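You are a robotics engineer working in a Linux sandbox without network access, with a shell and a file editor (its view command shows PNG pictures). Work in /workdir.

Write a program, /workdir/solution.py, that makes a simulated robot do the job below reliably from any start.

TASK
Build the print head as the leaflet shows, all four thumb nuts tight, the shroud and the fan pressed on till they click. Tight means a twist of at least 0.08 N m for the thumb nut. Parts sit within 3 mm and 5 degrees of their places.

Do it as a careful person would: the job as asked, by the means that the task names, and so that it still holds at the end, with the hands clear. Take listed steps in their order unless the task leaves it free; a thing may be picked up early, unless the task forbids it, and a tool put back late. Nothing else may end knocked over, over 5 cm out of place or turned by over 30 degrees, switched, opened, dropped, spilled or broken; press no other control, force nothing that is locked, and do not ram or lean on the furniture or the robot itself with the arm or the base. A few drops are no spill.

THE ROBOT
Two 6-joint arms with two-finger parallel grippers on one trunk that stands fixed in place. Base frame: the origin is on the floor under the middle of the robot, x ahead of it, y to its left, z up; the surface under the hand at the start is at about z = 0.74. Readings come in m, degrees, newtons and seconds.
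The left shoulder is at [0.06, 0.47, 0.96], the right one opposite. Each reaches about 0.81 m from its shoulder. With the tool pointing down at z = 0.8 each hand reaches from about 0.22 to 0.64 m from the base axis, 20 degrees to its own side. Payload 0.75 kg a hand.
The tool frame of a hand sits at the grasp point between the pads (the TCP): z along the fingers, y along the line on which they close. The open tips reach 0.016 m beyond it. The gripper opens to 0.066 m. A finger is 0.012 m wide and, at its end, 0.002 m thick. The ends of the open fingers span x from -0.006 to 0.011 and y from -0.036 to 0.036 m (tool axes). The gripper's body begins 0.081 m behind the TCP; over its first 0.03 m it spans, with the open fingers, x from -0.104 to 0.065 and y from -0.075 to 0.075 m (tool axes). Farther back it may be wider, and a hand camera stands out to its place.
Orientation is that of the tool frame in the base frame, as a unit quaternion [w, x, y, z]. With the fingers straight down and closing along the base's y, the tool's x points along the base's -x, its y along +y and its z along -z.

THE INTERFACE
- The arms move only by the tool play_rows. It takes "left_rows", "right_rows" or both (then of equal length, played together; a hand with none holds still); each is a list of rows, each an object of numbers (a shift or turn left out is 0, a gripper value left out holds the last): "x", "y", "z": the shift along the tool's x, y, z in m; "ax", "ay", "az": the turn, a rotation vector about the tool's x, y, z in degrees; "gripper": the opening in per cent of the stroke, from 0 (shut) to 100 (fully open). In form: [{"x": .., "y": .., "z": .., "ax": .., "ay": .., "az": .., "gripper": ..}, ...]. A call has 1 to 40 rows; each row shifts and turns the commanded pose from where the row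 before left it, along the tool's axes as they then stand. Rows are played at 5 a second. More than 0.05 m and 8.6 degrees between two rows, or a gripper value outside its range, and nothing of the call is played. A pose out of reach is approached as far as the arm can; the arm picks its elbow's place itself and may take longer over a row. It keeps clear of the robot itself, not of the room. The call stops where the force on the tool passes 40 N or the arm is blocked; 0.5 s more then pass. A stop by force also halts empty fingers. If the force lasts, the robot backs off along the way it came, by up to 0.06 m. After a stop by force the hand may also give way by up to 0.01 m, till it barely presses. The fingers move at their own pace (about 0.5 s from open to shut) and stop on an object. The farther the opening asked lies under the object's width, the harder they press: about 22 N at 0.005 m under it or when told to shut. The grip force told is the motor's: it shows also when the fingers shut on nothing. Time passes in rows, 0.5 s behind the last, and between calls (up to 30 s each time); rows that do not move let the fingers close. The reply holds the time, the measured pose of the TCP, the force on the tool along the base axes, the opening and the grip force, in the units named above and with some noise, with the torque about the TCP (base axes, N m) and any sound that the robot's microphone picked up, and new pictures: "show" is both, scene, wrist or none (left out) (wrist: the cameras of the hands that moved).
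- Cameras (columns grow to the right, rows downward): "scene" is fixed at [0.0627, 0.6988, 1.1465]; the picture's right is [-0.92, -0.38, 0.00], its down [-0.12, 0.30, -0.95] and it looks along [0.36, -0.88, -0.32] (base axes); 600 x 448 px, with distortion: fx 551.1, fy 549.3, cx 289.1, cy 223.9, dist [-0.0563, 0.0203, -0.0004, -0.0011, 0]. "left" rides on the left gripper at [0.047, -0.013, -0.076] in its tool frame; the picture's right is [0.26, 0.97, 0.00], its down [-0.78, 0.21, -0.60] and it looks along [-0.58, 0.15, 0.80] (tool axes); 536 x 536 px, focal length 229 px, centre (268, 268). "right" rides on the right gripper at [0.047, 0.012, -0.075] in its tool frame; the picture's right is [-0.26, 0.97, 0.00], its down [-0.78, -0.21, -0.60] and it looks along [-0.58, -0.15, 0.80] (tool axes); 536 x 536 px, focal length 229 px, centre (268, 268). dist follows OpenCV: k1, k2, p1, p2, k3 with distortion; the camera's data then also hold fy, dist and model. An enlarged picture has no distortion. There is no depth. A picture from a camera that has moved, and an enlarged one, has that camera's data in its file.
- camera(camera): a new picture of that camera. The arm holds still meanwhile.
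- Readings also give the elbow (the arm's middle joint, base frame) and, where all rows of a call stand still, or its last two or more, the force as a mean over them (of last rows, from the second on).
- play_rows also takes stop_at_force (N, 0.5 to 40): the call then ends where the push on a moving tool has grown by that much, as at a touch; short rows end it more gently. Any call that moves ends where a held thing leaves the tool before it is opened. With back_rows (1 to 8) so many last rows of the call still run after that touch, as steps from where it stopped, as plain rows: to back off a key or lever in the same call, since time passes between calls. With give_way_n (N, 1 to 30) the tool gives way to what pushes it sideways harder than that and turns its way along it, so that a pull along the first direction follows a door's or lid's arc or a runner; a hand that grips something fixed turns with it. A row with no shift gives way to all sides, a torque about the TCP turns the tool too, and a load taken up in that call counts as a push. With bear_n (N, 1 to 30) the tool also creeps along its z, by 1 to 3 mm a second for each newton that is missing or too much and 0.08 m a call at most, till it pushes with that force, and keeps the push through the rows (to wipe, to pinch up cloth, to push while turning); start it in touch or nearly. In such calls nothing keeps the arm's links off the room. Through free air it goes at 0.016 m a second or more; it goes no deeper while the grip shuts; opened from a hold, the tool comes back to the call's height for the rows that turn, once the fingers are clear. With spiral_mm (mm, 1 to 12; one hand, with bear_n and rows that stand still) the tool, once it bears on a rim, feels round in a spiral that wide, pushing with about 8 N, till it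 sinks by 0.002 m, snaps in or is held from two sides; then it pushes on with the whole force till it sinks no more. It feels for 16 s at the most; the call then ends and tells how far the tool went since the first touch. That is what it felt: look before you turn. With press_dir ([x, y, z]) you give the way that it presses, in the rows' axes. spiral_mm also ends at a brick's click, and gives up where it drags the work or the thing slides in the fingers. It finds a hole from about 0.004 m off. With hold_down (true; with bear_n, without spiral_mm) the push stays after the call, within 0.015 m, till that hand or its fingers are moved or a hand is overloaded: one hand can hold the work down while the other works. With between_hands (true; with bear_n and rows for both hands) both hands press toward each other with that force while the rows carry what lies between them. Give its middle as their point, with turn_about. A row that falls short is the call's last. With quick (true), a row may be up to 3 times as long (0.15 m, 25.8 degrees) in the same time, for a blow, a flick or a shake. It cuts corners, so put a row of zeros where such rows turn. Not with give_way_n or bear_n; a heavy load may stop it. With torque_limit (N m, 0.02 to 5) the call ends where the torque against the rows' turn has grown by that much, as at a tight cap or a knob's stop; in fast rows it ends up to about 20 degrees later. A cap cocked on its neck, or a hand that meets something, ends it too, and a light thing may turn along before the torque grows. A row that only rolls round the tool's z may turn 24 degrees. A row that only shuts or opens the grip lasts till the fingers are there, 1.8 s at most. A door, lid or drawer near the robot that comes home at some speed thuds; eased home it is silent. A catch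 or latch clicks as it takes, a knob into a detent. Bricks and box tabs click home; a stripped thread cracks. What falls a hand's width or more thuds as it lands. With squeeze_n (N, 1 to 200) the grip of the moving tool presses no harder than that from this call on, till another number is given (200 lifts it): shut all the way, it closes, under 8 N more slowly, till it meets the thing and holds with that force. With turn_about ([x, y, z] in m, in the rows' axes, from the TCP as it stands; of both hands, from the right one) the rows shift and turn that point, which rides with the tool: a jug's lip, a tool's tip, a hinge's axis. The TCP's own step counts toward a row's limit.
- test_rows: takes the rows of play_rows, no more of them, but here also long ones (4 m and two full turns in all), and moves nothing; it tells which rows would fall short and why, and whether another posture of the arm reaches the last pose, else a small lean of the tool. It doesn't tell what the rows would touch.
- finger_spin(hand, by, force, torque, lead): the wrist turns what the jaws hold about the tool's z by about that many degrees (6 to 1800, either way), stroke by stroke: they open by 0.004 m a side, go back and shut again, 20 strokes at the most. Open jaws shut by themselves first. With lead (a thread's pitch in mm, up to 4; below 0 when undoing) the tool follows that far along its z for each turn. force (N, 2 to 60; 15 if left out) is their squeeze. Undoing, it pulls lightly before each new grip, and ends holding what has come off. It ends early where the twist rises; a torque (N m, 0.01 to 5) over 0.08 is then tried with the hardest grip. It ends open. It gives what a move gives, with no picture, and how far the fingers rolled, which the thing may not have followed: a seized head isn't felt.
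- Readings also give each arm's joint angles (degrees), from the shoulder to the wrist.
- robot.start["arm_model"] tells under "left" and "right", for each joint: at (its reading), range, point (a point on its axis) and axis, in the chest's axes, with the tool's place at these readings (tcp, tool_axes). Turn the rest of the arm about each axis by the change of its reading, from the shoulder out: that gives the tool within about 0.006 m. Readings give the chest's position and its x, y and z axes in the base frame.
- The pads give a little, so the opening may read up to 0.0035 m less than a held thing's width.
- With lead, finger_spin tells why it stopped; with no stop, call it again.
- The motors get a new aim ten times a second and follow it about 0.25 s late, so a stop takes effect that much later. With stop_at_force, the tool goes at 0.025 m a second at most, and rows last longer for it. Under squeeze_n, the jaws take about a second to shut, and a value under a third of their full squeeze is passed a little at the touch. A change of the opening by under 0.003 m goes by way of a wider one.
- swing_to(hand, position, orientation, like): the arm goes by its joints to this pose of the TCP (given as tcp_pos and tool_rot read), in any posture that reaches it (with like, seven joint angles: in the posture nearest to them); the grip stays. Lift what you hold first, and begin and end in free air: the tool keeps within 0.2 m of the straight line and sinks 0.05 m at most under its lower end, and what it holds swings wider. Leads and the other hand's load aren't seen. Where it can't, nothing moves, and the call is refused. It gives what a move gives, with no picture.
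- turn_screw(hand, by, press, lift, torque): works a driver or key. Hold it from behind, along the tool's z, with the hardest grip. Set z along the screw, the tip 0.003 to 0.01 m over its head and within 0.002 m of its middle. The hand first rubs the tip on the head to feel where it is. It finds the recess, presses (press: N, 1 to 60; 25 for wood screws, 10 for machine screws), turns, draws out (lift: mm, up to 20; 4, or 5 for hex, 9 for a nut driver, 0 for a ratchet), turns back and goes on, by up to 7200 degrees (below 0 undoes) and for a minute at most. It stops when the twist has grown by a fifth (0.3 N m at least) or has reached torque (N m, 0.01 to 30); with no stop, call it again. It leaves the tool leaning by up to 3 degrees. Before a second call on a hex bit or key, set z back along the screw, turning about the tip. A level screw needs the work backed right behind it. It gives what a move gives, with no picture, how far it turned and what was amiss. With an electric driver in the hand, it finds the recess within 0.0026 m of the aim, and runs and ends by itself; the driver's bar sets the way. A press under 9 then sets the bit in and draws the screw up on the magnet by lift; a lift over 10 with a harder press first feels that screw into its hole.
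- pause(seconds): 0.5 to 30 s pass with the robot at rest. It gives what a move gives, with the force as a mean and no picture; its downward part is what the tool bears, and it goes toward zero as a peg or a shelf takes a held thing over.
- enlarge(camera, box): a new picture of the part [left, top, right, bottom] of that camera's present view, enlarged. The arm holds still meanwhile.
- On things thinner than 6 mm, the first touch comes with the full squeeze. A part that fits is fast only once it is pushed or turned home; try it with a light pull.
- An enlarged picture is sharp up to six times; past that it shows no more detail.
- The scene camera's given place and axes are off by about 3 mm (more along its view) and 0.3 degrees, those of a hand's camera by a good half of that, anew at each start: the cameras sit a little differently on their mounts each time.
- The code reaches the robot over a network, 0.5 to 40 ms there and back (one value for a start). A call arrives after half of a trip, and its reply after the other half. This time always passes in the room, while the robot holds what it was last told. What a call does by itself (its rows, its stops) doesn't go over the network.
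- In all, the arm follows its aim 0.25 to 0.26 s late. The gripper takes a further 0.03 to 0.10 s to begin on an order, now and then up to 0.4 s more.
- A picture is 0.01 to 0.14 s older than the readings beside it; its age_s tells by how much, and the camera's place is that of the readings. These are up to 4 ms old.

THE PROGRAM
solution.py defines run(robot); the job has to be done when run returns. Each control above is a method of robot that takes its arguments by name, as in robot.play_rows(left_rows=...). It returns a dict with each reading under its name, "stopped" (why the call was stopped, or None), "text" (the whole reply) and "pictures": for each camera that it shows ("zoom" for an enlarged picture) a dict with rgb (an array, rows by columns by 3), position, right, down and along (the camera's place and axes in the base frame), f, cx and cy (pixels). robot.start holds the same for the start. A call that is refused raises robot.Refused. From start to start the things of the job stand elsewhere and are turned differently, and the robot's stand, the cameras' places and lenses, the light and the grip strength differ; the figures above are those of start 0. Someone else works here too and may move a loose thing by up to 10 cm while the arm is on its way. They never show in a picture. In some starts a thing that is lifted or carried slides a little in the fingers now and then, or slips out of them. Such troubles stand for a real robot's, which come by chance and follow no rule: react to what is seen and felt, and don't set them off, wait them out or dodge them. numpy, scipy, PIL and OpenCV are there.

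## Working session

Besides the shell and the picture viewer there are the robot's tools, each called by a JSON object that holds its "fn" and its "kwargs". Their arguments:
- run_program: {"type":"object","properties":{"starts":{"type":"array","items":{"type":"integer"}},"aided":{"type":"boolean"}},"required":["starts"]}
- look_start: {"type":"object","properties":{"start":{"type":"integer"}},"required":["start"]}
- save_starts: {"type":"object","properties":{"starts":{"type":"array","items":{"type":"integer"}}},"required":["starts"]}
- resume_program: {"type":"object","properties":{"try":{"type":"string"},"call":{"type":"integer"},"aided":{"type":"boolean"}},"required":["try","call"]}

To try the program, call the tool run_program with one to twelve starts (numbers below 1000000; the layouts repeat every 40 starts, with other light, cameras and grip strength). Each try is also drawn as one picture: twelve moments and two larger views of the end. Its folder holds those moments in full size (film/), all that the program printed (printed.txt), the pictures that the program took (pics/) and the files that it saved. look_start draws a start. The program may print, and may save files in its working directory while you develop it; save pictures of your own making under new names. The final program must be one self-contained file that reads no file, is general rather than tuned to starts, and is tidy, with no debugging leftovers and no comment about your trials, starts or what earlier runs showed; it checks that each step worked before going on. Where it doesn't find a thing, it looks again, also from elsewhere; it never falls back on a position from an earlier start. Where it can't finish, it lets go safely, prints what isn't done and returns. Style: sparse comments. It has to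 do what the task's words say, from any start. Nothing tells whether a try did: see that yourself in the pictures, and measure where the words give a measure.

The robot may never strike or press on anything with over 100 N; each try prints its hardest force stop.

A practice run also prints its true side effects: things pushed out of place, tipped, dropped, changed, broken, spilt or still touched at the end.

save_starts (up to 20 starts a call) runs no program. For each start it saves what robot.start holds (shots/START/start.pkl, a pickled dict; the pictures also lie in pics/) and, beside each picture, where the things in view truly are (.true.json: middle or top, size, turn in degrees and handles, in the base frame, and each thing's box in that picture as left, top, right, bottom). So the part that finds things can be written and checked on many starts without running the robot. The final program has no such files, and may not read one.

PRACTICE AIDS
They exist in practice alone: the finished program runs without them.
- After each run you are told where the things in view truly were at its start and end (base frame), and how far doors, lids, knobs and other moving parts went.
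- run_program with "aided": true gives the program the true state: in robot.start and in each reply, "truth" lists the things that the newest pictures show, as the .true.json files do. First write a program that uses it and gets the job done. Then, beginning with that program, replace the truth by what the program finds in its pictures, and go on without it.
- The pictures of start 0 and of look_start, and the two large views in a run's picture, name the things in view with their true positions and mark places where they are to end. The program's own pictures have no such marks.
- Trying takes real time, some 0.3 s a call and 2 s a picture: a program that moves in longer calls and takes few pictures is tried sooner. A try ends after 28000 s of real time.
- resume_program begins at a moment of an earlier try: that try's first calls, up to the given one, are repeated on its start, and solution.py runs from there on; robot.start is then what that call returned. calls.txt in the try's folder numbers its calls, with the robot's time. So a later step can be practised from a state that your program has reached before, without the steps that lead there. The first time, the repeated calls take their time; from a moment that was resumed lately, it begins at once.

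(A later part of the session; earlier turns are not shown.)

```bash
cd /workdir; cat src/job.py
```

```text
# Hand poses for the first look round: place, height, heading and tilt.
SURVEY = [(0.29, 0.17, 0.24, -0.2, 0), (0.42, 0.24, 0.22, -0.05, 0), (0.5, 0.2, 0.2, -0.15, 0.25),
          (0.4, 0.05, 0.15, -1.7, 0), (0.42, 0.27, 0.17, 2.0, 0)]
# The leaflet's steps: kind, seat above the deck and how far above it the part first meets the work (mm).
STEPS = ([(kind, (*at, 0), POST_TOP - DECK) for kind, at in zip(('round', 'round', 'hex', 'hex'), POSTS)]
         + [('wheel', (*at, 9.3), 26) for at in POSTS] + [('mount', (0, 0, 19.3), 16)] + [('nut', (*at, 27.5), 7.5) for at in POSTS]
         + [('hotend', (0, 3, 27.3), 12), ('shroud', (0, 0, 27.3), 10), ('fan', (0, 0, 53.3), 5)])


class Unfinished(Exception):
    pass


def survey(bench):
    """Find the parts and the free table, and learn from the pictures how each arm errs."""
    fingers = np.array([(x, k * y, z) for k in (-1, 1) for x, y, z in ((0, 0.04, 0.016), (0.02, 0.05, -0.02))])
    for arm in bench.arms:
        views, closeups = [], [arm.picture(arm.box_around(fingers))]
        for x, y, z, yaw, tilt in SURVEY:
            bench.travel(arm, frame([x, y * arm.sign, TABLE + z], rot([0, 0, yaw * arm.sign]) @ rot([0, -tilt, 0]) @ DOWN))
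            if not views:
                arm.fit_fingers(closeups + [arm.picture(arm.box_around(fingers))])
            views.append((bench.scan(arm), arm.q))
        for view, q in views:
            view.T = arm.pose(q) @ arm.eye
            bench.table.see(view, arm.blockers(arm.pose(q), 0.002))
    gather(bench, bench.plate.T[:2, 3])
    if bench.plate not in bench.parts:
        raise Unfinished('the plate was not found')
    for part in bench.lying():
        bench.table.cover(outline(part, part.T))


def look_out(bench, point, distance, roll):
    """Bring a hand's camera over a place on the table; gives that arm, or None."""
    for tilt in (0, 0.25, 0.5, 0.75):
        for arm in sorted(bench.arms, key=lambda a: (a.parked, -a.sign * point[1])):
            out = point - arm.shoulder[:2]
            R = rot([0, 0, np.arctan2(out[1], out[0])]) @ rot([0, -tilt, 0]) @ rot([0, 0, roll]) @ DOWN
            goal = frame([*point, TABLE] - R[:, 2] * distance, R)
            if arm.solve(goal, 0.01) is not None:
                bench.travel(arm, goal)
                return arm


def gather(bench, near):
    """Look from ever more places, and ever less choosily, till every loose part is known."""
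    doubted = []
    for least, distance, roll in ((0.5, 0.2, 0), (0.42, 0.17, 0.9), (0.35, 0.15, -0.9)):
        places = [near] + sorted((np.array([x, y]) for x in (0.28, 0.43, 0.58) for y in (-0.33, -0.11, 0.11, 0.33)),
                                 key=lambda p: np.linalg.norm(p - near))
        while places and bench.missing():
            print('  gather', bench.missing())  #DBG
            unsure = [p for p in bench.lying() if not p.sure and doubted.count(p) < 2]
            doubted += unsure[:1]
            arm = look_out(bench, unsure[0].T[:2, 3], 0.12, roll) if unsure else look_out(bench, places.pop(0), distance, roll)
            if arm:
                bench.scan(arm, least)


def recover(bench):
    """Lift the hands, find whatever is missing and lay down what they still hold."""
    bench.parts = [p for p in bench.parts if p.grip is None or any(arm.held is p for arm in bench.arms)]
    if all(arm.held is not bench.plate for arm in bench.arms):
        bench.plate.grip = None
    arm = min(bench.arms, key=lambda a: a.pose()[2, 3])
    near = arm.pose()[:2, 3]
    arm.move(shifted(arm.pose(), UP * 0.04))
    arm = look_out(bench, near, 0.15, 0)
    if arm:
        bench.scan(arm, 0.5)
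    gather(bench, near)
    if bench.plate not in bench.parts:
        raise Unfinished('the plate was not found again')
    for arm in bench.arms:
        if arm.held:
            put_away(bench, arm)


def site_plate(bench):
    """Bring the plate to where the hands can work on it, moving parts out of its way."""
    plate = bench.plate
    for _ in range(6):
        for _, T, hull, blocking in plate_places(bench)[:20]:
            if np.allclose(T, plate.T):
                return
            plan = plan_move(bench, plate, T[None], 50, {}) if not blocking else plan_relay(bench, blocking[0], bench.arms, hull)
            if plan:
                print('== site', T[:2, 3], [p.kind for p in blocking])  #DBG
                relay(bench, (blocking + [plate])[0], plan)
                break
        else:
            return


def make_reachable(bench, seat):
    at = (bench.plate.T @ seat)[None, :3, 3]
    if at[0, 0] < NEAREST - 0.005 or min(upright(arm, at, 0.09)[0] for arm in bench.arms) > 3:
        site_plate(bench)


def screw_down(bench, nut, visits):
    """Whether the nut got tight; None if it isn't on its post."""
    if next(visits):
        make_reachable(bench, nut.seat)
        nut.come_back()
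    elif not nut.spin():
        return None
    return nut.tighten()


def build(bench, kind, seat, lead):
    seat = frame((np.array(seat) + [0, 0, DECK]) / 1000)
    make_reachable(bench, seat)
    arm, seat = fetch(bench, kind, seat)
    work = (Nut if kind == 'nut' else Fitting)(bench, arm, seat, lead / 1000)
    if kind == 'nut':
        work.start()
        good = persist(bench, screw_down, work, itertools.count())
    else:
        good = work.fit()
    if good is None:
        bench.plate.shape = Shape.joined(bench.pieces)
        raise Setback('the nut is not on its post')
    if not good:
        bench.doubts.append('a nut may not be tight' if kind == 'nut' else 'the %s may not be home' % kind)
    work.done()


def persist(bench, action, *args):
    for attempt in range(8):
        try:
            if attempt:
                recover(bench)
            return action(bench, *args)
        except Setback as trouble:
            print('Trying again: %s.' % trouble)
    raise Unfinished('too many setbacks')


def run(robot):
    robot = dbg.robot = Spy(robot)  #DBG
    bench, steps = Bench(robot), list(STEPS)
    if STATE:  #DBG
        bench = dbg.restore(robot)  #DBG
        steps = steps[len(bench.pieces) - 1:]  #DBG
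    try:
        if not STATE:  #DBG
            survey(bench)  #DEDENT
            dbg.save(bench, 'survey')  #DBG
        if len(bench.pieces) == 1:  #DBG
            persist(bench, site_plate)  #DEDENT
        while steps:
            dbg.save(bench, steps[0][0])  #DBG
            persist(bench, build, *steps[0])
            steps.pop(0)
        print('All parts are on, but %s.' % ' and '.join(bench.doubts) if bench.doubts else 'The print head is built.')
    except (Unfinished, Setback, robot.Refused) as reason:
        print('Stopped: %s. Not fitted: %s.' % (reason, ', '.join(step[0] for step in steps)))
    for arm in bench.arms:
        try:
            if arm.held:
                put_away(bench, arm)
        except Setback as trouble:
            print('While laying a part down, %s.' % trouble)
        bench.park(arm)
    print('END clock %.0f calls %d real %.0f' % (dbg.clock, robot.calls, time.time() - dbg.t0))  #DBG
```

```bash
cd /workdir; cat src/handle.py
```

```text
SWAY = np.array([0.0015, 0.0003, 0.001, 0.01, 0.04, 0.02])
TIP = np.array([0, 0, 0.016])
# For pressing on each kind: the height of its top, the gap between the fingertips and their place along its y (mm).
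TOPS = {'round': (9, 7, 0), 'hex': (9, 7, 0), 'wheel': (10, 12, 0), 'mount': (8, 8, 0), 'hotend': (22, 8, 7),
        'shroud': (26, 34, 0), 'fan': (10, 10, 0)}
CLICKING = ('shroud', 'fan')


def take_hold(bench, arm, part, grasp):
    def goal(height=0.0):
        return shifted(part.T @ grasp.onto, UP * height)

    print('== pick', part.kind, part.T[:2, 3] * 1000, arm.side, 'tilt', grasp.tilt, grasp.lean, 'width', grasp.width, 'clock %.0f' % dbg.clock)  #DBG
    bench.travel(arm, goal(0.045), grasp.opening)
    part.doubt(0.001, 0.13 if part.kind == 'hex' else 0.02)
    bench.check(arm, part)
    arm.settle(goal(0.016), PAD, across=0.002, height=0.005, tries=3)
    bench.check(arm, part)
    arm.move(goal())
    arm.settle(goal(), PAD, across=0.0013, height=0.0015, lean=0.035, tries=4)
    if np.linalg.norm(arm.miss(goal(), PAD)[:3]) < 0.005:
        arm.jaws(0)
    dbg.true(part.kind, part.T[:3, 3])  #DBG
    print('    closed', arm.width, arm.miss(goal(), PAD) * MM)  #DBG
    if not max(grasp.width - 0.0045, 0.001) < arm.width < grasp.width + 0.002:
        arm.jaws(grasp.opening)
        part.doubt(0.003, 0.1)
        part.missed.append((arm.side, goal()[:3, :3]))
        raise Setback('the fingers missed the %s' % part.kind)
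    part.grip = inv(grasp.T) @ grasp.onto @ inv(arm.pose()) @ part.T
    part.grip = frame([0, -apply(part.grip, apply(grasp.T, PAD))[1], 0]) @ part.grip
    arm.held, part.width = part, arm.width


def pick(bench, arm, part, grasp):
    take_hold(bench, arm, part, grasp)
    arm.move(shifted(arm.pose(), UP * 0.014), still=0)


def inspect(bench, arm):
    """A close look at the part in the hand and at the plate behind it."""
    part = arm.held
    view = arm.picture(arm.box_around(apply(part.grip, part.shape.corners), 110))
    good = bench.fit_grip(arm, view, SWAY) or bench.fit_grip(arm, view, 4 * SWAY)
    if part is not bench.plate and bench.plate in bench.parts:
        bench.sight(arm, view, bench.plate)
    dbg.view(view, arm)  #DBG
    return good


def release(arm):
    part, T = arm.held, arm.pose() @ arm.held.grip
    part.grip, arm.held = None, None
    part.put(T, 0.0015, 0.03)
    arm.jaws(arm.width + 0.009)
    arm.move(shifted(arm.pose(), UP * 0.04))


def set_down(bench, arm, seat):
    part = arm.held

    def goal(height=0.0):
        return shifted(seat, UP * height) @ inv(part.grip)

    bench.travel(arm, goal(0.015))
    bench.look(arm)
    inspect(bench, arm)
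    for _ in range(3):
        arm.move(goal(-0.0015))
        if arm.miss(goal(), PAD)[2] > -0.003:
            break
    else:
        raise Setback('the %s did not come down to the table' % part.kind)
    print('    down', seat[:2, 3] * 1000, arm.miss(goal(), PAD) * MM, 'press %.1f' % arm.press)  #DBG
    release(arm)
    bench.check(arm, part)
    dbg.true(part.kind, part.T[:3, 3])  #DBG


def relay(bench, part, plan):
    _, arm, grasp, seat = plan
    if part is bench.plate and handle_of(bench):
        take_hold(bench, arm, part, grasp)
        arm.move(seat @ inv(part.grip), 0.006)
        print('    slid', seat[:2, 3] * 1000, arm.miss(seat @ inv(part.grip), PAD) * MM, 'press %.1f' % arm.press)  #DBG
        release(arm)
        bench.check(arm, part)
        dbg.true(part.kind, part.T[:3, 3])  #DBG
    else:
        pick(bench, arm, part, grasp)
        set_down(bench, arm, seat)


def put_away(bench, arm):
    part = arm.held
    seats, costs = free_places(bench, part, [arm])
    poses = seats @ inv(part.grip)
    for i in np.argsort(costs + strain(arm, poses) + np.random.uniform(0, 0.5, len(costs)))[:300]:
        if workable(bench, arm, poses[i], part.width + 0.009, part, {}) < np.inf:
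            return set_down(bench, arm, seats[i])
    set_down(bench, arm, part.T)


def fetch(bench, kind, seat):
    """Take up a part of this kind so that it can go to its seat; gives the arm and the seat as it will be turned."""
    plate = bench.plate
    for _ in range(4):
        seats = np.array([plate.T @ seat @ turned(np.radians(a)) for a in TURNS[kind]])
        inward = (plate.T[:2, 3] - seats[0, :2, 3]) / 0.05
        loose, cache, best = [p for p in bench.lying() if p.kind == kind], {}, None
        for part in loose:
            plan = plan_move(bench, part, seats, STEEPEST[kind], cache, lambda T: -0.5 * T[:, :2, 0] @ inward, best[0][0] if best else 9)
            best = (plan, part) if plan else best
        if best:
            (_, arm, grasp, place), part = best
            seat = inv(plate.T) @ place
            pick(bench, arm, part, grasp)
            return arm, seat
        arm = min(bench.arms, key=lambda a: upright(a, seats[:1, :3, 3], 0.09)[0])
        plans = [(plan, part) for part in loose for plan in [plan_relay(bench, part, [arm])] if plan]
        if not plans:
            break
        plan, part = min(plans, key=lambda o: o[0][0])
        relay(bench, part, plan)
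    bench.parts = [p for p in bench.parts if p.kind != kind]
    raise Setback('there is no %s within reach' % kind)


class Fitting:
    """A part on its way to a seat on the plate, which it first meets lead above that."""

    def __init__(self, bench, arm, seat, lead):
        self.bench, self.arm, self.part, self.seat, self.lead = bench, arm, arm.held, seat, lead
        self.grip, self.turns = None, 0.0

    @property
    def place(self):
        return self.bench.plate.T @ self.seat

    def goal(self, height=0.0):
        return shifted(self.place, UP * height) @ inv(self.part.grip)

    def off(self):
        """How far the held part is beside its seat and above it."""
        e = gap(self.arm.pose() @ self.part.grip, self.place)
        print('    off', e * MM, 'press %.1f' % self.arm.press, self.arm.force)  #DBG
        return np.hypot(*e[:2]), e[2]

    def line_up(self):
        bench, arm = self.bench, self.arm
        bench.check(arm, bench.plate)
        if not inspect(bench, arm):
            arm.move(shifted(self.goal(self.lead + 0.02), np.random.uniform(-0.01, 0.01, 3) * [1, 1, 0]))
            return False
        arm.settle(self.goal(self.lead + 0.0035), self.part.grip[:3, 3], across=0.0012, height=0.002)
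        bench.check(arm, bench.plate)
        return arm.settle(self.goal(self.lead + 0.003), self.part.grip[:3, 3], across=0.0006, height=0.0022)

    def review(self):
        self.bench.plate.doubt(0.001, 0.015)
        self.bench.look(self.arm)
        inspect(self.bench, self.arm)
        return self.off()

    def comes_along(self):
        """Lift the held part a little; where the plate follows, set it down again and say so."""
        arm, plate, rest = self.arm, self.bench.plate, self.arm.pose()

        def resting():
            return refine(arm.picture(), Body(plate.shape, plate.T, spread([0.001] * 3 + [0.005] * 3), arm.blockers())).score

        before = resting()
        arm.settle(shifted(rest, UP * 0.011), PAD, across=0.003, height=0.002, tries=3)
        fast = resting() < max(0.7 * before, 0.3)
        print('    pull', before, fast)  #DBG
        if fast:
            arm.move(shifted(rest, -UP * 0.002), 0.004)
        return fast

    def insert(self):
        arm, lead = self.arm, self.lead
        last = 0.001 if self.part.kind in CLICKING else -0.001
        first = max(lead - 0.007, last)
        self.bench.travel(arm, self.goal(lead + 0.014))
        for _ in range(8):
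            if not self.line_up():
                continue
            arm.move(self.goal(first), 0.003)
            if self.off()[1] < max(lead - 0.0035, 0.0032):
                if first > last:
                    arm.move(self.goal(last), 0.007)
                beside, above = self.review()
                if beside < 0.0025 and above < max(lead - 0.006, 0.0032):
                    self.grip = self.part.grip
                    return release(arm)
            arm.move(self.goal(lead + 0.008))
            self.bench.plate.doubt(0.001, 0.015)
        raise Setback('the %s would not go on' % self.part.kind)

    def hand_at(self, height, ahead, along=0.0):
        """The upright hand, turned as it is, with its fingertips over the part."""
        x = self.arm.pose()[:3, 0]
        R = rot([0, 0, np.arctan2(-x[1], -x[0])]) @ DOWN
        return frame(apply(self.place, [0, along, height]), R) @ frame([-ahead, 0, 0] - TIP)

    def press(self, forces):
        """Push on the part with the fingertips, ever harder till it clicks."""
        arm, (top, width, along) = self.arm, np.array(TOPS[self.part.kind]) / 1000
        arm.move(self.hand_at(top + self.lead + 0.004, 0.0035, along), grip=width)
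        arm.settle(self.hand_at(top + 0.005, 0.0035, along), TIP, across=0.0012, height=0.003)
        arm.move(self.hand_at(top - 0.002, 0.0035, along), 0.003)
        for force in forces:
            arm.bear(force)
            if arm.clicks > 0:
                break
        arm.lean(0)
        arm.move(shifted(arm.pose(), UP * 0.03))
        self.bench.plate.doubt(0.002, 0.03)

    def rests(self):
        """Whether the part is seen to rest on its seat."""
        bench, arm, plate, shape = self.bench, self.arm, self.bench.plate, self.part.shape
        bench.look(arm)
        view = arm.picture(arm.box_at(apply(self.place, shape.centre), shape.radius + 0.012))
        bench.sight(arm, view, plate)
        view.T = arm.pose() @ arm.eye
        cov = spread([0.0007, 0.0007, 0.003, 0.02, 0.02, 0.02])
        blockers = arm.blockers() + [(s, plate.T @ T, -0.0005) for s, T in bench.pieces]
        poses = [self.place @ frame([0, 0, 0.014 * a], rot([a, 0, 0])) for a in ((0, 0.12, 0.24) if self.part.kind == 'hotend' else (0,))]
        body = max((locate(view, shape, T, cov, blockers) for T in poses), key=lambda b: b.score)
        above = (apply(body.T, shape.corners) - apply(self.place, shape.corners))[:, 2].max()
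        print('    rests %.2f/%d c%.2f above %.1f' % (body.score, body.count, coloured(view, body), above * 1000), gap(body.T, self.place) * MM)  #DBG
        dbg.view(view, arm)  #DBG
        dbg.true(self.part.kind, self.place[:3, 3])  #DBG
        dbg.true('plate', plate.T[:3, 3])  #DBG
        return body.score > PASS[self.part.kind] and coloured(view, body) > 0.5 and above < 0.003

    def home(self):
        """See to it that the part is on its seat, and has clicked if it should."""
        kind = self.part.kind
        if kind in CLICKING:
            self.press((10, 18, 26, 31))
            print('    CLICKS', self.arm.clicks)  #DBG
            self.rests()  #DBG
            self.bench.look(self.arm)
            return self.arm.clicks > 0
        if kind != 'hotend' and self.rests():
            return True
        self.press((8,))
        return self.rests()

    def retake(self):
        """Grip the part again as it was held, and lift it; False if it is fast."""
        bench, arm, part = self.bench, self.arm, self.part
        bench.plate.shape, hand = Shape.joined(bench.pieces), self.place @ inv(self.grip)
        arm.move(shifted(hand, UP * 0.03), grip=part.width + 0.012)
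        arm.settle(shifted(hand, UP * 0.015), PAD, across=0.0012, height=0.003)
        arm.settle(shifted(hand, UP * 0.001), PAD, across=0.0013, height=0.002, tries=3)
        arm.jaws(0)
        if abs(arm.width - part.width) > 0.003:
            arm.jaws(part.width + 0.012)
            raise Setback('the %s is not on its seat' % part.kind)
        arm.held, part.grip = part, inv(arm.pose()) @ self.place
        bench.parts.append(part)
        if part.kind in CLICKING and self.comes_along():
            release(arm)
            return False
        arm.move(self.goal(self.lead + 0.01))
        return True

    def fit(self):
        self.arm.clicks = 0
        for attempt in range(3):
            if attempt and not self.retake():
                return True
            self.insert()
            self.show()
            if self.home():
                return True
        return False

    def show(self, height=0.0):
        """From now on the plate is looked for with this part on it."""
        bench = self.bench
        bench.parts = [p for p in bench.parts if p is not self.part]
        bench.plate.shape = Shape.joined(bench.pieces + [(self.part.shape, shifted(self.seat, UP * height))])

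    def done(self):
        self.show()
        self.bench.pieces.append((self.part.shape, self.seat))
        self.bench.loose[self.part.kind] -= 1


class Nut(Fitting):
    """A thumb nut is spun down by its rim; the last turns are made by bearing on its top, which also pins the loose plate."""

    END, PITCH, TURNS = np.radians(168), 0.0008, 6.0

    def start(self):
        """Set the nut on its post and give it a first turn."""
        arm, lead = self.arm, self.lead
        q = arm.solve(self.goal(lead + 0.014))
        if q is not None:
            self.seat = self.seat @ turned(q[5] * arm.chain.clockwise + np.radians(160))
        self.bench.travel(arm, self.goal(lead + 0.014))
        for _ in range(8):
            if not self.line_up():
                continue
            arm.move(self.goal(lead - 0.005), 0.003)
            arm.lean(4)
            if self.review()[1] < lead - 0.0013 or self.comes_along():
                arm.held = None
                self.show(self.up)
                return self.stroke()
        raise Setback('the nut would not start')

    def stroke(self):
        arm, begun = self.arm, self.arm.wound
        arm.lean(4)
        arm.roll(self.END - arm.wound)
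        self.turns += (arm.wound - begun) / 2 / np.pi
        arm.lean(0, [opening(0.026)])

    @property
    def up(self):
        return self.PITCH * max(self.TURNS + 0.2 - self.turns, 0)

    def follow_plate(self):
        """Find the plate again, which may have turned with the nut."""
        bench, arm, plate = self.bench, self.arm, self.bench.plate
        self.show(self.up)
        view, before, pivot = arm.picture(), plate.T, frame(self.place[:3, 3])
        uv, c = view.project(self.place[:3, 3])
        for angles, reach in ((np.arange(-12, 5, 2), 5), (np.arange(-60, 13, 3), 35), (np.arange(0, 360, 3), 10)):
            poses = [pivot @ turned(a) @ inv(pivot) @ before for a in np.radians(angles)]
            for _, k, shift in search(view, plate.shape, poses, reach, arm.blockers(), 1 + reach / 20)[:3]:
                plate.put(shifted(poses[k], view.on_plane(uv + shift, pivot[2, 3]) - pivot[:3, 3]), 0.002 + reach / 2e4, 0.04)
                seen = bench.sight(arm, view, plate)
                dbg.view(view, arm)  #DBG
                if seen:
                    self.turns += min(gap(plate.T, before)[5], 0) / 2 / np.pi
                    dbg.nut(self, before)  #DBG
                    return
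        plate.put(before, 0.002, 0.03)
        bench.parts.remove(plate)
        raise Setback('the plate has moved')

    def spin(self):
        """Run the nut most of the way down; False if the fingers don't find it."""
        arm = self.arm
        for _ in range(5):
            arm.roll(-self.END - arm.wound)
            self.follow_plate()
            arm.settle(self.hand_at(self.up + 0.005, 0.0005), TIP, across=0.0013, height=0.002, tries=4)
            arm.jaws(0)
            if arm.width < 0.015:
                arm.jaws(0.026)
                return False
            self.stroke()
            if self.turns > self.TURNS - 1.7:
                break
        return True

    def come_back(self):
        bench = self.bench
        self.arm = arm = min(bench.arms, key=lambda a: upright(a, self.place[None, :3, 3], 0.09)[0])
        out = self.place[:3, 3] - arm.shoulder
        bench.travel(arm, frame(self.place[:3, 3] + UP * 0.055, rot([0, 0, np.arctan2(out[1], out[0])]) @ DOWN), 0.026)
        bench.check(arm, bench.plate)

    def onto_top(self, wound, ahead):
        arm = self.arm
        arm.move(self.hand_at(self.up + 0.015, ahead), still=0)
        arm.roll(wound - arm.wound, after=[opening(0.012)])
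        self.follow_plate()
        arm.settle(self.hand_at(self.up + 0.0125, ahead), TIP, across=0.0007, height=0.002, lean=0.012)
        arm.move(self.hand_at(self.up + 0.008, ahead), 0.003)

    def rub(self, turn):
        """A light stroke on top: the fingertips slip once the nut is seated."""
        self.onto_top(-self.END, 0)
        self.arm.lean(9)
        self.arm.roll(np.radians(turn))
        self.turns += turn / 360
        self.arm.lean(0)

    def wrench(self, force, limit):
        """Bear hard on the nut and turn; tells whether the twist rose to the limit."""
        arm, inward, x = self.arm, (self.bench.plate.T - self.place)[:2, 3], self.arm.pose()[:2, 0]
        wound = arm.wound + np.arctan2(x[1], x[0]) - np.arctan2(inward[1], inward[0]) - 0.3
        self.onto_top(np.clip((wound + np.pi) % (2 * np.pi) - np.pi, -self.END, self.END - 0.8), 0.003)
        arm.bear(force)
        begun = arm.wound  #DBG
        tight = not arm.roll(np.radians(45), 2.6, torque_limit=limit)
        print('    WRENCH', tight, limit, 'rolled %.1f' % np.degrees(arm.wound - begun), 'twist %.3f' % arm.twist, 'press %.1f' % arm.press)  #DBG
        arm.lean(0)
        return tight

    def tighten(self):
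        while self.turns < self.TURNS - 0.02:
            self.rub(np.clip(360 * (self.TURNS - self.turns), 30, 320))
        for attempt in range(12):
            tight = self.wrench(min(25 + attempt, 29), 0.11 if attempt < 2 else 0.095)
            if tight:
                break
            if attempt % 3 == 2:
                self.rub(200)
        self.arm.move(shifted(self.arm.pose(), UP * 0.025))
        self.follow_plate()
        return tight
```

```bash
cd /workdir; cat src/t9.py; cat src/debug.py
```

```text
def run(robot):
    robot = dbg.robot = Spy(robot)
    bench = dbg.restore(robot)
    steps = STEPS[len(bench.pieces) - 1:]
    kind, seat, lead = steps[0]
    seat = frame((np.array(seat) + [0, 0, DECK]) / 1000)
    if kind == 'fan':
        arm = bench.arms[0]
        part = [p for p in bench.parts if p.kind == 'fan'][0]
        arm.held = part
        w = Fitting(bench, arm, seat, lead / 1000)
        arm.held = None
        w.show()
        bench.plate.doubt(0.002, 0.03)
        bench.look(arm)
        w.press((10, 18, 26, 31))
        print('clicks', arm.clicks)
        w.rests()
        x = arm.pose()[:3, 0]
        g = min(grasps('fan', 0), key=lambda g: -x @ (w.place @ g.T)[:3, 0])
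        w.grip, part.width = inv(g.T), 0.0386
        print('retake', w.retake(), arm.clicks)
        if arm.held:
            print('fit', w.fit())
            print('retake', w.retake(), arm.clicks)
        return
    make_reachable(bench, seat)
    arm, seat = fetch(bench, kind, seat)
    nut = Nut(bench, arm, seat, lead / 1000)
    nut.start()
    print('good', persist(bench, screw_down, nut, itertools.count()))
    arm = nut.arm

    def twists(n=4):
        out = []
        for _ in range(n):
            arm.play([{}])
            out.append(arm.twist)
        return np.array(out)
    for _ in range(2):
        arm.roll(np.radians(-20), 2.6)
        print('free ccw', twists().round(3))
        arm.roll(np.radians(20), 2.6)
        print('free cw', twists().round(3))
    for rep in range(2):
      for force, gap_, ahead, push, step in [(25, 12, 3, 0, 2.6), (25, 14, 3, 0, 2.6), (25, 12, 3, 4, 2.6), (25, 14, 2, 4, 2.6), (29, 12, 3, 0, 2.6), (25, 12, 3, 0, 6), (25, 12, 1.5, 6, 2.6)]:
        inward, x = (bench.plate.T - nut.place)[:2, 3], arm.pose()[:2, 0]
        wound = arm.wound + np.arctan2(x[1], x[0]) - np.arctan2(inward[1], inward[0]) - 0.3
        wound = np.clip((wound + np.pi) % (2 * np.pi) - np.pi, -nut.END, nut.END - 0.8)
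        ahead /= 1000
        arm.move(nut.hand_at(nut.up + 0.015, ahead), still=0)
        arm.roll(wound - arm.wound, after=[opening(gap_ / 1000)])
        nut.follow_plate()
        nut.turns = 6.2
        arm.settle(nut.hand_at(nut.up + 0.0125, ahead), TIP, across=0.0007, height=0.002, lean=0.012)
        arm.move(nut.hand_at(nut.up + 0.008, ahead), 0.003)
        arm.bear(force)
        if push:
            inward = (bench.plate.T - nut.place)[:2, 3]
            aim = arm.aim + arm.GIVE * (arm.chain.jacobian(arm.q)[1][:2].T @ (inward / np.linalg.norm(inward) * push))
            arm.send(arm.rows([aim]), aim)
        t = []
        for _ in range(3):
            arm.roll(np.radians(15), step)
            t.append(arm.twist)
        after = twists(2)
        print('EXP', force, gap_, ahead, push, step, np.round(t, 3), after.round(3), 'press %.1f' % arm.press, arm.force, 'miss', arm.miss(nut.hand_at(nut.up + 0.01, ahead), TIP) * MM)
        arm.lean(0)
    arm.move(shifted(arm.pose(), UP * 0.03))
    nut.follow_plate()
    nut.done()
    old = bench.plate.T
    for _, T, hull, blocking in plate_places(bench):
        if np.linalg.norm((T - old)[:2, 3]) > 0.05 and not blocking:
            plan = plan_move(bench, bench.plate, T[None], 50, {})
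            if plan:
                relay(bench, bench.plate, plan)
                break
    bench.parts.remove(bench.plate)
    recover(bench)
    for step in steps[1:]:
        dbg.save(bench, step[0])
        persist(bench, build, *step)
    print(bench.doubts)


import pickle, time, base64, zlib
np.set_printoptions(precision=2, suppress=True, linewidth=200)
NAMES = {'carriage plate': 'plate', 'round spacer': 'round', 'hex spacer': 'hex', 'carriage wheel': 'wheel', 'thumb nut': 'nut',
         'hot end mount': 'mount', 'hot end': 'hotend', 'fan shroud': 'shroud', 'hot end fan': 'fan'}
MM = np.r_[[1000] * 3, [57.3] * 3]


_log = open('log.txt', 'w', buffering=1)
_print = print


def print(*a, **k):
    _print(*a, **k, file=_log)


class Spy:
    def __init__(self, robot):
        self.robot, self.start, self.Refused, self.calls, self.last = robot, robot.start, robot.Refused, 0, robot.start
        self.truth, self.said = robot.start.get('truth', []), set()

    def __getattr__(self, name):
        def call(**kw):
            r = getattr(self.robot, name)(**kw)
            self.calls += 1
            self.last = r
            dbg.clock = r.get('clock', dbg.clock)
            if r.get('truth'):
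                self.truth = r['truth']
            if r.get('heard'):
                print('  HEARD', self.calls, r['heard'])
            return r
        return call


class Debug:
    def __init__(self):
        self.n, self.fits, self.clock, self.notes, self.robot, self.t0 = 0, [], 0, [], None, time.time()

    def fit(self, view, part, body, good, T):
        idx, _ = view.edges(body.shape, body.T, body.blockers, 600)
        if len(idx):
            self.fits.append((view.project(apply(body.T, body.shape.pts[idx]))[0], good))
        if body.count >= 16:
            self.notes.append('%s%s %.2f/%d s%.0f %s' % ('' if good else '!', part.kind, body.score, body.count, getattr(body, 'surprise', 0),
                                                      (gap(body.T, T)[:3] * 1000).round(1).tolist()))

    def cand(self, kind, body):
        self.cands.append((body.score, '%s %.2f/%d c%.2f s%.0f' % (kind, body.score, body.count, body.colour, getattr(body, 'surprise', 0)), kind))
        best = {}
        for c in sorted(self.cands):
            best[c[2]] = c[1]
        self.notes = list(best.values())

    def spot(self, at, kinds):
        self.cands = []
        print('   spot pic ', (at[:2] * 1000).round(), kinds)

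    def grip(self, view, part, body, arm):
        idx, _ = view.edges(body.shape, body.T, body.blockers, 600)
        self.fits.append((view.project(apply(body.T, body.shape.pts[idx]))[0], 2))
        print('    grip %.2f/%d s%.0f' % (body.score, body.count, getattr(body, 'surprise', 0)), body.T[:3, 3] * 1000, 'moved', gap(body.T, part.grip) * MM, 'w', arm.width)

    def view(self, view, arm):
        self.n += 1
        cv2.imwrite('r%03d.jpg' % self.n, view.rgb[..., ::-1], [cv2.IMWRITE_JPEG_QUALITY, 95, cv2.IMWRITE_JPEG_SAMPLING_FACTOR, cv2.IMWRITE_JPEG_SAMPLING_FACTOR_444])
        pickle.dump(dict(f=view.f, c=view.c, T=view.T, eye=arm.eye, width=arm.width, side=arm.side, wood=view.wood, fits=self.fits,
                         held=arm.held and (arm.held.kind, arm.held.grip), truth=self.robot.truth, q=arm.q), open('r%03d.pkl' % self.n, 'wb'))
        print('   pic %d (call %d, %.0f s)' % (self.n, self.robot.calls, self.clock), '; '.join(self.notes[:5]), '+%d/%d' % (sum(n[0] != '!' for n in self.notes[5:]), len(self.notes[5:])))
        self.fits, self.notes = [], []

    def move(self, arm, before, path, aims, still, push):
        pass

    def true(self, kind, near):
        ts = [t for t in self.robot.truth if NAMES.get(t['name']) == kind]
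        if ts:
            t = min(ts, key=lambda t: np.linalg.norm(np.array(t['centre'][:2]) - near[:2]))
            print('    TRUE', kind, t['centre'], 'yaw', t.get('yaw'), 'tilt', t.get('tilt'), t.get('foot_top_z'), 'mine', (near * 1000).round(1))

    def nut(self, work, before):
        at = work.place[:3, 3]
        print('    nut turns %.2f plate turned %.1f' % (work.turns, np.degrees(gap(work.bench.plate.T, before)[5])),
              [(t['name'][:3], t['centre'], t['yaw'], t['tilt']) for t in self.robot.truth
               if t['name'] == 'carriage plate' or t['name'] == 'thumb nut' and np.linalg.norm(np.array(t['centre'][:2]) - at[:2]) < 0.025])

    def restore(self, robot):
        benches = [loads(zlib.decompress(base64.b64decode(s))) for s in STATE]
        bench = min(benches, key=lambda b: sum(np.abs(a.q - a.chain.read(robot.start, a.side)).sum() for a in b.arms))
        bench.__dict__.setdefault('doubts', [])
        for p in bench.parts:
            p.__dict__.setdefault('missed', [])
            p.__dict__.setdefault('score', 0.7)
        self.n = 1000
        for arm in bench.arms:
            arm.robot, arm.aim, arm.clicks = robot, None, 0
            arm.take(robot.start)
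        return bench

    def save(self, bench, tag):
        robots = [a.robot for a in bench.arms]
        for a in bench.arms:
            a.robot = None
        try:
            open('state_%04d_%s.pkl' % (self.robot.calls, tag), 'wb').write(dumps(bench))
        finally:
            for a, r in zip(bench.arms, robots):
                a.robot = r


def dumps(obj):
    import io
    class P(pickle.Pickler):
        def persistent_id(self, o):
            if isinstance(o, type) and globals().get(o.__name__) is o and o.__module__ == Debug.__module__:
                return ('class', o.__name__)
            for k, s in SHAPES.items():
                if o is s:
                    return ('shape', k)
            if isinstance(o, dict) and 'pictures' in o and 'arm_model' not in o and o['pictures']:
                o['pictures'] = {}
    f = io.BytesIO()
    P(f).dump(obj)
    return f.getvalue()


def loads(data):
    import io
    class U(pickle.Unpickler):
        def persistent_load(self, p):
            return globals()[p[1]] if p[0] == 'class' else SHAPES[p[1]]
    return U(io.BytesIO(data)).load()


dbg = Debug()
```

```bash
cd /workdir; cat src/arm.py
```

```text
TABLE = 0.74
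STROKE = 0.066
DOWN = np.diag([-1.0, 1, -1])
UP = np.array([0, 0, 1.0])
BULK = np.array([(0, 0.047, -0.07, 1), (0, -0.047, -0.07, 1), (0.029, 0, -0.09, 1)])


def shifted(T, d):
    return frame(d) @ T


def turned(yaw):
    return frame(R=rot([0, 0, yaw]))


def heading(T):
    return np.arctan2(T[1, 0], T[0, 0])


def camera_pose(pic):
    return frame(pic['position'], Rotation.from_matrix(np.array([pic['right'], pic['down'], pic['along']]).T).as_matrix())


def opening(width):
    return {'gripper': float(np.clip(width / STROKE * 100, 0, 100))}


def body_gap(T):
    """How far hands at these poses keep from the robot's own sloping front."""
    p = T[..., :3, :] @ BULK.T
    return (p[..., 0, :] + 0.2 * np.minimum(p[..., 2, :] - 0.83, 0.045)).min(-1) - 0.205


def hand_parts(T, width):
    return [(SHAPES['finger+'], T @ frame([0, width / 2, 0])), (SHAPES['finger-'], T @ frame([0, -width / 2, 0]))]


class Setback(Exception):
    """Something went otherwise than planned; a fresh look may put it right."""


class Filter:
    """A Kalman filter over the errors of both arms and the places of the parts."""

    def __init__(self):
        self.x, self.P = np.zeros(0), np.zeros((0, 0))

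    def add(self, mean, sigma):
        n = len(self.x)
        self.x = np.r_[self.x, mean]
        self.P = np.pad(self.P, (0, len(mean)))
        self.P[n:, n:] = np.diag(np.square(sigma))
        return slice(n, len(self.x))

    def reset(self, at, mean, sigma):
        self.x[at], self.P[at], self.P[:, at] = mean, 0, 0
        self.loosen(at, sigma)

    def loosen(self, at, sigma):
        self.P[at, at] += np.diag(np.square(sigma))

    def fade(self, at, keep, sigma):
        self.x[at] *= keep
        self.P[at] *= keep
        self.P[:, at] *= keep
        self.loosen(at, sigma * np.sqrt(1 - keep ** 2))

    def update(self, H, info, pull):
        PH = self.P @ H.T
        K = PH @ np.linalg.inv(np.eye(len(H)) + info @ H @ PH)
        self.x += K @ pull
        self.P -= K @ info @ PH.T
        self.P = (self.P + self.P.T) / 2


class Arm:
    """One arm: where its hand truly is, and moves that make up for the joints' friction."""

    GIVE = np.radians([0.66, 0.66, 0.34, 0.9, 0.87, 2])
    LOADED = 0.22
    LOCAL = np.r_[[0.0009] * 3, [0.004] * 3]

    def __init__(self, robot, side, filt):
        self.robot, self.side, self.filt = robot, side, filt
        self.chain = Chain(robot.start, side)
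        self.sign = 1 if side == 'left' else -1
        self.shoulder = self.chain.points[1]
        self.aim = None
        self.take(robot.start)
        self.q_seen = self.q
        self.q_mid = self.chain.ik(frame([0.42, 0.18 * self.sign, TABLE + 0.06], rot([0, 0, -0.7 * self.sign]) @ DOWN), self.q)
        self.mid, self.J_mid = self.chain.jacobian(self.q_mid)
        self.offsets = filt.add(np.zeros(6), np.radians([0.7, 0.7, 1.2, 2.5, 2.5, 3]))
        self.shift = filt.add(np.zeros(3), [0.004] * 3)
        self.mounting = filt.add(np.zeros(6), [0.0008] * 3 + [0.003] * 3)
        self.local = filt.add(np.zeros(6), self.LOCAL)
        pic = robot.start['pictures'][side]
        self.eye = inv(self.chain.fk(self.q)) @ camera_pose(pic)
        self.lens = pic['f'], np.array([pic['cx'], pic['cy']]), np.array(pic['rgb'].shape[1::-1])
        self.wood, self.held, self.parked, self.clicks = None, None, False, 0

    def model(self):
        x = self.filt.x
        dq, local, mount = x[self.offsets], x[self.local], x[self.mounting]
        shift = x[self.shift] + local[:3] + self.mid[:3, 3] - self.chain.fk(self.q_mid + dq)[:3, 3]
        return dq, shift, rot(local[3:]), frame(mount[:3], rot(mount[3:]))

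    def pose(self, q=None):
        dq, shift, R, mount = self.model()
        T = self.chain.fk((self.q if q is None else q) + dq)
        return frame(T[:3, 3] + shift, R @ T[:3, :3]) @ mount

    def slopes(self, point):
        """How the hand's true pose, taken at a point, changes with the filter's state."""
        T, J = self.chain.jacobian(self.q + self.filt.x[self.offsets])
        H = np.zeros((6, len(self.filt.x)))
        H[:, self.offsets] = J
        H[:3, self.offsets] -= self.J_mid[:3]
        H[:3, self.shift] = np.eye(3)
        H[:, self.mounting] = np.kron(np.eye(2), T[:3, :3])
        H[:, self.local] = np.eye(6)
        H[:3] += np.cross(H[3:].T, point - T[:3, 3]).T
        return H

    def solve(self, goal, margin=0.0):
        """Joint readings that bring the hand to a true pose, or None."""
        dq, shift, R, mount = self.model()
        T = goal @ inv(mount)
        q = self.chain.closed_ik(frame(T[:3, 3] - shift, R.T @ T[:3, :3]), margin)
        if q is None:
            return None
        q = q - dq
        q[5] = (q[5] + np.pi) % (2 * np.pi) - np.pi
        room = np.minimum(q - self.chain.limits[:, 0], self.chain.limits[:, 1] - q)
        clear = not margin or body_gap(self.chain.fk(q)) > margin + 0.003
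        return q if clear and room.min() > 0.015 + 3.5 * margin else None

    def take(self, reply):
        """Keep the readings; the torques tell how far each joint's command, its aim, is ahead of it."""
        side = self.side
        self.q, self.width = self.chain.read(reply, side), reply[side + '_grip_width']
        self.force = np.array(reply.get(side + '_mean force', reply[side + '_force']))
        _, points, axes = self.chain.links(self.q)
        self.torques = -np.r_[np.cross(axes, points[4] - points)[:3] @ self.force, axes[3:] @ reply[side + '_ft_torque']]
        felt = self.q + self.lag(self.torques)
        known = self.aim is not None and not reply.get('stopped') and np.abs(felt - self.aim).max() < 0.03
        self.aim = 0.55 * felt + 0.45 * self.aim if known else felt
        return reply

    def lag(self, torques):
        soft = np.clip(self.GIVE * torques, *self.dead_band(self.q) * 1.25)
        return soft + (self.GIVE * torques - soft) * self.LOADED

    def dead_band(self, q):
        """How far each joint's command must lead, backward and forward, for it to slide."""
        r = self.lever(q)
        return np.radians([[-0.14, -0.34 - 2.41 * r, -0.44, -0.05, -0.18, -0.11], [0.14, 0.22 + 1.19 * r, 0.33, 0.05, 0.18, 0.11]])

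    def lever(self, q):
        points = self.chain.links(q)[1]
        return np.linalg.norm((points[4] - points[1])[:2])

    @property
    def press(self):
        """The force with which the hand bears down, once it has been sent downward."""
        return (self.torques[1] - 1.15 * self.dead_band(self.q)[1, 1] / self.GIVE[1]) / self.lever(self.q)

    def play(self, rows, **kw):
        self.parked = False
        reply = self.take(self.robot.play_rows(**{self.side + '_rows': rows}, **kw))
        stopped, heard = reply['stopped'], str(reply.get('heard'))
        self.clicks += ('snap' in heard) - ('pop' in heard)
        if stopped:  #DBG
            print('  STOP', self.side, stopped)  #DBG
        if self.held and self.width < self.held.width / 2:
            kind, self.held = self.held.kind, None
            raise Setback('the %s slipped out' % kind)
        return not stopped

    def rows(self, aims):
        rows = []
        for a, b in zip([self.aim] + aims, aims):
            e = gap(self.chain.fk(b), self.chain.fk(a))
            n = int(max(np.linalg.norm(e[:3]) / 0.046, np.linalg.norm(e[3:]) / 0.145, np.abs(b - a).max() / 0.145)) + 1
            poses = [self.chain.fk(q) for q in np.linspace(a, b, n + 1)]
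            for A, B in zip(poses, poses[1:]):
                D = inv(A) @ B
                rows.append(dict(zip(('x', 'y', 'z', 'ax', 'ay', 'az'), np.r_[D[:3, 3], np.degrees(rotvec(D[:3, :3]))].tolist())))
        return rows

    def send(self, rows, aim, **kw):
        for i in range(0, len(rows), 40):
            self.aim = aim
            if not self.play(rows[i:i + 40], **kw):
                return False
        return True

    def follow(self, path, grip=None, still=2, **kw):
        """Go through joint readings, one to a row; each joint is led by its dead band."""
        slack, last, aims = self.aim - self.q, self.q, []
        before = self.q, self.torques, self.aim  #DBG
        for q in path:
            going = np.abs(q - last) > np.radians(0.03)
            slack = np.where(going, np.where(q > last, *self.dead_band(q)[::-1]), slack)
            last = np.where(going, q, last)
            aims.append(last + slack)
        rows = self.rows(aims)
        if grip is not None:
            rows[0].update(opening(grip))
        done = self.send(rows + [{}] * still, aims[-1], **kw)
        dbg.move(self, before, path, [before[2]] + aims, still, 0)  #DBG
        return done

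    def lean(self, force, then=()):
        """Bear straight down on what the hand touches, or with no force take the weight off it; more rows may follow."""
        torques = -self.chain.jacobian(self.q)[1][2] * force
        torques[1] += bool(force) * 1.15 * self.dead_band(self.q)[1, 1] / self.GIVE[1]
        aim = self.q + self.lag(torques)
        return self.send(self.rows([aim]) + list(then), aim)

    def bear(self, force):
        """Lean on what the hand touches till the press is there."""
        self.lean(force)
        for _ in range(4):
            missing = force - self.press
            if abs(missing) < 1.5 + force / 20:
                break
            aim = self.aim - 0.35 * self.GIVE * self.chain.jacobian(self.q)[1][2] * missing
            self.send(self.rows([aim]), aim)
        print('    bear', force, 'press %.1f' % self.press, self.force)  #DBG

    def line(self, goal, step=0.015, start=None):
        """Joint readings along a straight line to a true pose."""
        start = self.pose() if start is None else start
        e = gap(goal, start)
        n = int(max(np.linalg.norm(e[:3]) / step, np.linalg.norm(e[3:]) / 0.12)) + 1
        path = [self.solve(frame(start[:3, 3] + e[:3] * t, rot(e[3:] * t) @ start[:3, :3])) for t in np.arange(1, n + 1) / n]
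        return [q for q in path if q is not None]

    def move(self, goal, step=0.015, **kw):
        path = self.line(goal, step)
        return bool(path) and self.follow(path, **kw)

    def miss(self, goal, point):
        now = self.pose()
        return np.r_[apply(goal, point) - apply(now, point), gap(goal, now)[3:]]

    def nudge(self, goal, point):
        """A small level correction, made with the joints that have little friction."""
        T, J = self.chain.jacobian(self.q)
        J[:3] += np.cross(J[3:].T, T[:3, :3] @ point).T
        w, free = np.r_[5000, 5000, 0, 100, 100, 300], [0, 3, 4, 5]
        A = np.vstack([J[:, free] * w[:, None], np.diag([300, 100, 100, 60])])
        q = self.q.copy()
        q[free] += np.linalg.lstsq(A, np.r_[self.miss(goal, point) * w, np.zeros(4)], rcond=None)[0]
        return self.follow([q])

    def settle(self, goal, point, across=0.0007, height=0.0015, lean=0.025, tries=8):
        for left in range(tries, -1, -1):
            e = self.miss(goal, point)
            print('    settle', (e * MM).round(2))  #DBG
            level = abs(e[2]) < height and np.abs(e[3:]).max() < lean
            if level and np.hypot(*e[:2]) < across:
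                return True
            if left:
                self.nudge(goal, point) if level and np.hypot(*e[:2]) < 0.003 else self.move(goal)
        return False

    @property
    def twist(self):
        """The clockwise torque of the last joint, its own friction included."""
        return self.torques[5] * self.chain.clockwise

    @property
    def wound(self):
        return self.q[5] * self.chain.clockwise

    def roll(self, turn, step=23.9, before=(), after=(), **kw):
        """Turn the last joint alone, clockwise."""
        n = int(abs(np.degrees(turn)) / step) + 1
        rows = [*before, *[{'az': np.degrees(turn) / n}] * n, *after]
        return self.send(rows, self.aim + np.eye(6)[5] * turn * self.chain.clockwise, **kw)

    def jaws(self, width, **kw):
        return self.play([opening(width)], **kw)

    def picture(self, box=None):
        if box is None:
            pic = self.robot.camera(camera=self.side)['pictures'][self.side]
        else:
            pic = self.robot.enlarge(camera=self.side, box=[int(v) for v in box])['pictures']['zoom']
        e = gap(self.chain.fk(self.q), self.chain.fk(self.q_seen))
        keep = np.exp(-np.linalg.norm(e[:3]) / 0.15 - np.linalg.norm(e[3:]) / 2 - 0.01)
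        self.filt.fade(self.local, keep, self.LOCAL)
        self.q_seen = self.q
        view = View(pic, self.pose() @ self.eye, self.wood)
        if self.wood is None and box is None:
            self.wood = view.wood
        return view

    def box_around(self, points, least=80):
        """A square of the hand's picture that holds points given in the hand's frame."""
        c = apply(inv(self.eye), points)
        f, centre, size = self.lens
        uv = c[:, :2] / c[:, 2:] * f + centre
        half = min(max(least / 2, np.ptp(uv, axis=0).max() / 2 + 10), size.min() / 2)
        mid = np.clip((uv.min(0) + uv.max(0)) / 2, half, size - half)
        return np.r_[mid - half, mid + half]

    def box_at(self, point, radius):
        return self.box_around(apply(inv(self.pose()), point + radius * np.vstack([np.eye(3), -np.eye(3)])), 90)

    def blockers(self, T=None, margin=0.001):
        T = self.pose() if T is None else T
        out = [(shape, F, margin) for shape, F in hand_parts(T, self.width)]
        if self.held:
            out.append((self.held.shape, T @ self.held.grip, 0.0015))
        return out

    def fit_fingers(self, views):
        """Find how the camera truly sits to the fingers, from pictures of the open hand."""
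        tips = Shape.joined([(shape, T) for shape, T in hand_parts(np.eye(4), STROKE)])
        tips.weight = tips.weight * (tips.pts[:, 2] > -0.025)
        fits = []
        for view in views:
            T, view.T = view.T, self.eye
            tries = []
            for z in (-0.004, 0, 0.004):
                for x, y in ((0, 0), (0.002, 0), (-0.002, 0), (0, 0.002), (0, -0.002)):
                    body = Body(tips, np.eye(4), spread([0.003] * 3 + [0.001] * 3))
                    body.T = frame([x - z / 2, y, z])
                    tries.append(refine(view, body))
            fits.append(max(tries, key=lambda b: b.score))
            view.T = T
        best = max(b.score for b in fits)
        error = np.median([gap(b.T, np.eye(4)) for b in fits if b.score > best - 0.1], axis=0)
        print('fingers', self.side, [round(b.score, 2) for b in fits], (np.array([b.T[:3, 3] for b in fits]) * 1000).round(1).tolist())  #DBG
        self.eye = inv(frame(error[:3], rot(error[3:]))) @ self.eye
```

{"fn": "resume_program", "kwargs": {"try": "030_start16", "call": 674, "aided": true}}

```text
start 16: the program ran to its end; ended at 1371 s after 518 calls; force stops 0; side effects: none; picture: runs/032_start16/film.png
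truly, at the start (base frame, m): carriage plate middle [0.526, 0.099, 0.76], turned -93.0 degrees; round spacer middle [0.42, 0.096, 0.744], turned -34.0 degrees; carriage wheel middle [0.366, -0.115, 0.745], turned 113.0 degrees; round spacer middle [0.583, 0.293, 0.744], turned 70.0 degrees; carriage wheel middle [0.656, -0.232, 0.745], turned -162.0 degrees; hex spacer middle [0.451, 0.022, 0.744], turned 62.0 degrees; carriage wheel middle [0.392, 0.024, 0.745], turned -178.0 degrees; hex spacer middle [0.296, 0.402, 0.744], turned -25.0 degrees; carriage wheel middle [0.323, 0.154, 0.745], turned 43.0 degrees; hot end mount middle [0.431, 0.313, 0.753], turned -27.0 degrees; hot end middle [0.529, -0.071, 0.751], turned -109.0 degrees; thumb nut middle [0.56, -0.02, 0.745], turned -101.0 degrees; thumb nut middle [0.642, -0.153, 0.745], turned 78.0 degrees; thumb nut middle [0.425, -0.025, 0.745], turned -119.0 degrees; thumb nut middle [0.403, 0.133, 0.745], turned -82.0 degrees; fan shroud middle [0.508, -0.291, 0.755], turned -13.0 degrees
truly, at the end (base frame, m): carriage plate middle [0.342, 0.02, 0.76], turned 84.0 degrees; carriage wheel middle [0.317, 0.063, 0.76], turned -177.0 degrees; round spacer middle [0.317, 0.063, 0.75], turned -157.0 degrees; carriage wheel middle [0.376, 0.056, 0.76], turned 134.0 degrees; hex spacer middle [0.376, 0.057, 0.75], turned -172.0 degrees; carriage wheel middle [0.308, -0.016, 0.76], turned 114.0 degrees; carriage wheel middle [0.368, -0.023, 0.76], turned 95.0 degrees; hot end mount middle [0.342, 0.02, 0.778], turned 84.0 degrees; hot end middle [0.34, 0.02, 0.784], turned 84.0 degrees; thumb nut middle [0.376, 0.057, 0.779], turned 50.0 degrees; thumb nut middle [0.368, -0.023, 0.779], turned -144.0 degrees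; thumb nut middle [0.316, 0.063, 0.779], turned -35.0 degrees; thumb nut middle [0.308, -0.017, 0.779], turned -106.0 degrees; fan shroud middle [0.342, 0.02, 0.789], turned -96.0 degrees; hot end fan middle [0.342, 0.02, 0.804], turned -6.0 degrees; blue lead middle [0.396, -0.37, 0.743]
```

{"fn": "resume_program", "kwargs": {"try": "030_start1", "call": 992, "aided": true}}

```text
start 1: the program crashed; ended at 1168 s after 4 calls; force stops 0; side effects: none; picture: runs/033_start1/film.png
truly, at the start (base frame, m): carriage plate middle [0.467, 0.008, 0.76], turned 114.0 degrees; round spacer middle [0.379, 0.167, 0.744], turned 85.0 degrees; carriage wheel middle [0.361, 0.089, 0.745], turned -123.0 degrees; round spacer middle [0.411, 0.108, 0.744], turned -94.0 degrees; carriage wheel middle [0.29, -0.037, 0.745], turned -162.0 degrees; hex spacer middle [0.358, 0.195, 0.744], turned -4.0 degrees; carriage wheel middle [0.271, -0.16, 0.745], turned 64.0 degrees; hex spacer middle [0.334, 0.296, 0.744], turned -85.0 degrees; carriage wheel middle [0.61, -0.078, 0.745], turned 3.0 degrees; hot end mount middle [0.49, 0.181, 0.753], turned -77.0 degrees; hot end middle [0.594, 0.015, 0.751], turned -47.0 degrees; thumb nut middle [0.318, -0.309, 0.745], turned 37.0 degrees; thumb nut middle [0.604, -0.13, 0.745], turned 118.0 degrees; thumb nut middle [0.372, -0.355, 0.745], turned -133.0 degrees; thumb nut middle [0.544, -0.12, 0.745], turned 18.0 degrees; fan shroud middle [0.596, 0.106, 0.755], turned -151.0 degrees
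truly, at the end (base frame, m): carriage plate middle [0.245, -0.019, 0.76], turned 26.0 degrees; round spacer middle [0.196, -0.01, 0.75], turned -34.0 degrees; carriage wheel middle [0.196, -0.01, 0.76], turned 101.0 degrees; round spacer middle [0.268, 0.026, 0.75], turned 68.0 degrees; carriage wheel middle [0.268, 0.025, 0.76], turned 166.0 degrees; hex spacer middle [0.295, -0.028, 0.75], turned 11.0 degrees; carriage wheel middle [0.223, -0.063, 0.76], turned -50.0 degrees; hex spacer middle [0.223, -0.063, 0.75], turned -177.0 degrees; carriage wheel middle [0.295, -0.028, 0.76], turned 29.0 degrees; hot end mount middle [0.246, -0.019, 0.778], turned 26.0 degrees; hot end middle [0.245, -0.017, 0.784], turned 26.0 degrees; thumb nut middle [0.196, -0.009, 0.779], turned 173.0 degrees; thumb nut middle [0.295, -0.028, 0.779], turned -51.0 degrees; thumb nut middle [0.268, 0.026, 0.779], turned 27.0 degrees; thumb nut middle [0.223, -0.063, 0.779], turned -143.0 degrees; fan shroud middle [0.246, -0.019, 0.789], turned -154.0 degrees
Traceback (most recent call last):
  File "solution.py", line 2152, in run
    arm, seat = fetch(bench, kind, seat)
                ~~~~~^^^^^^^^^^^^^^^^^^^
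  File "solution.py", line 1529, in fetch
    relay(bench, part, plan)
    ~~~~~^^^^^^^^^^^^^^^^^^^
  File "solution.py", line 1495, in relay
    pick(bench, arm, part, grasp)
    ~~~~^^^^^^^^^^^^^^^^^^^^^^^^^
  File "solution.py", line 1441, in pick
    take_hold(bench, arm, part, grasp)
    ~~~~~~~~~^^^^^^^^^^^^^^^^^^^^^^^^^
  File "solution.py", line 1421, in take_hold
    bench.check(arm, part)
    ~~~~~~~~~~~^^^^^^^^^^^
  File "solution.py", line 1278, in check
    raise Setback('the %s is not where it was' % part.kind)
<run_path>.Setback: the nut is not where it was
```

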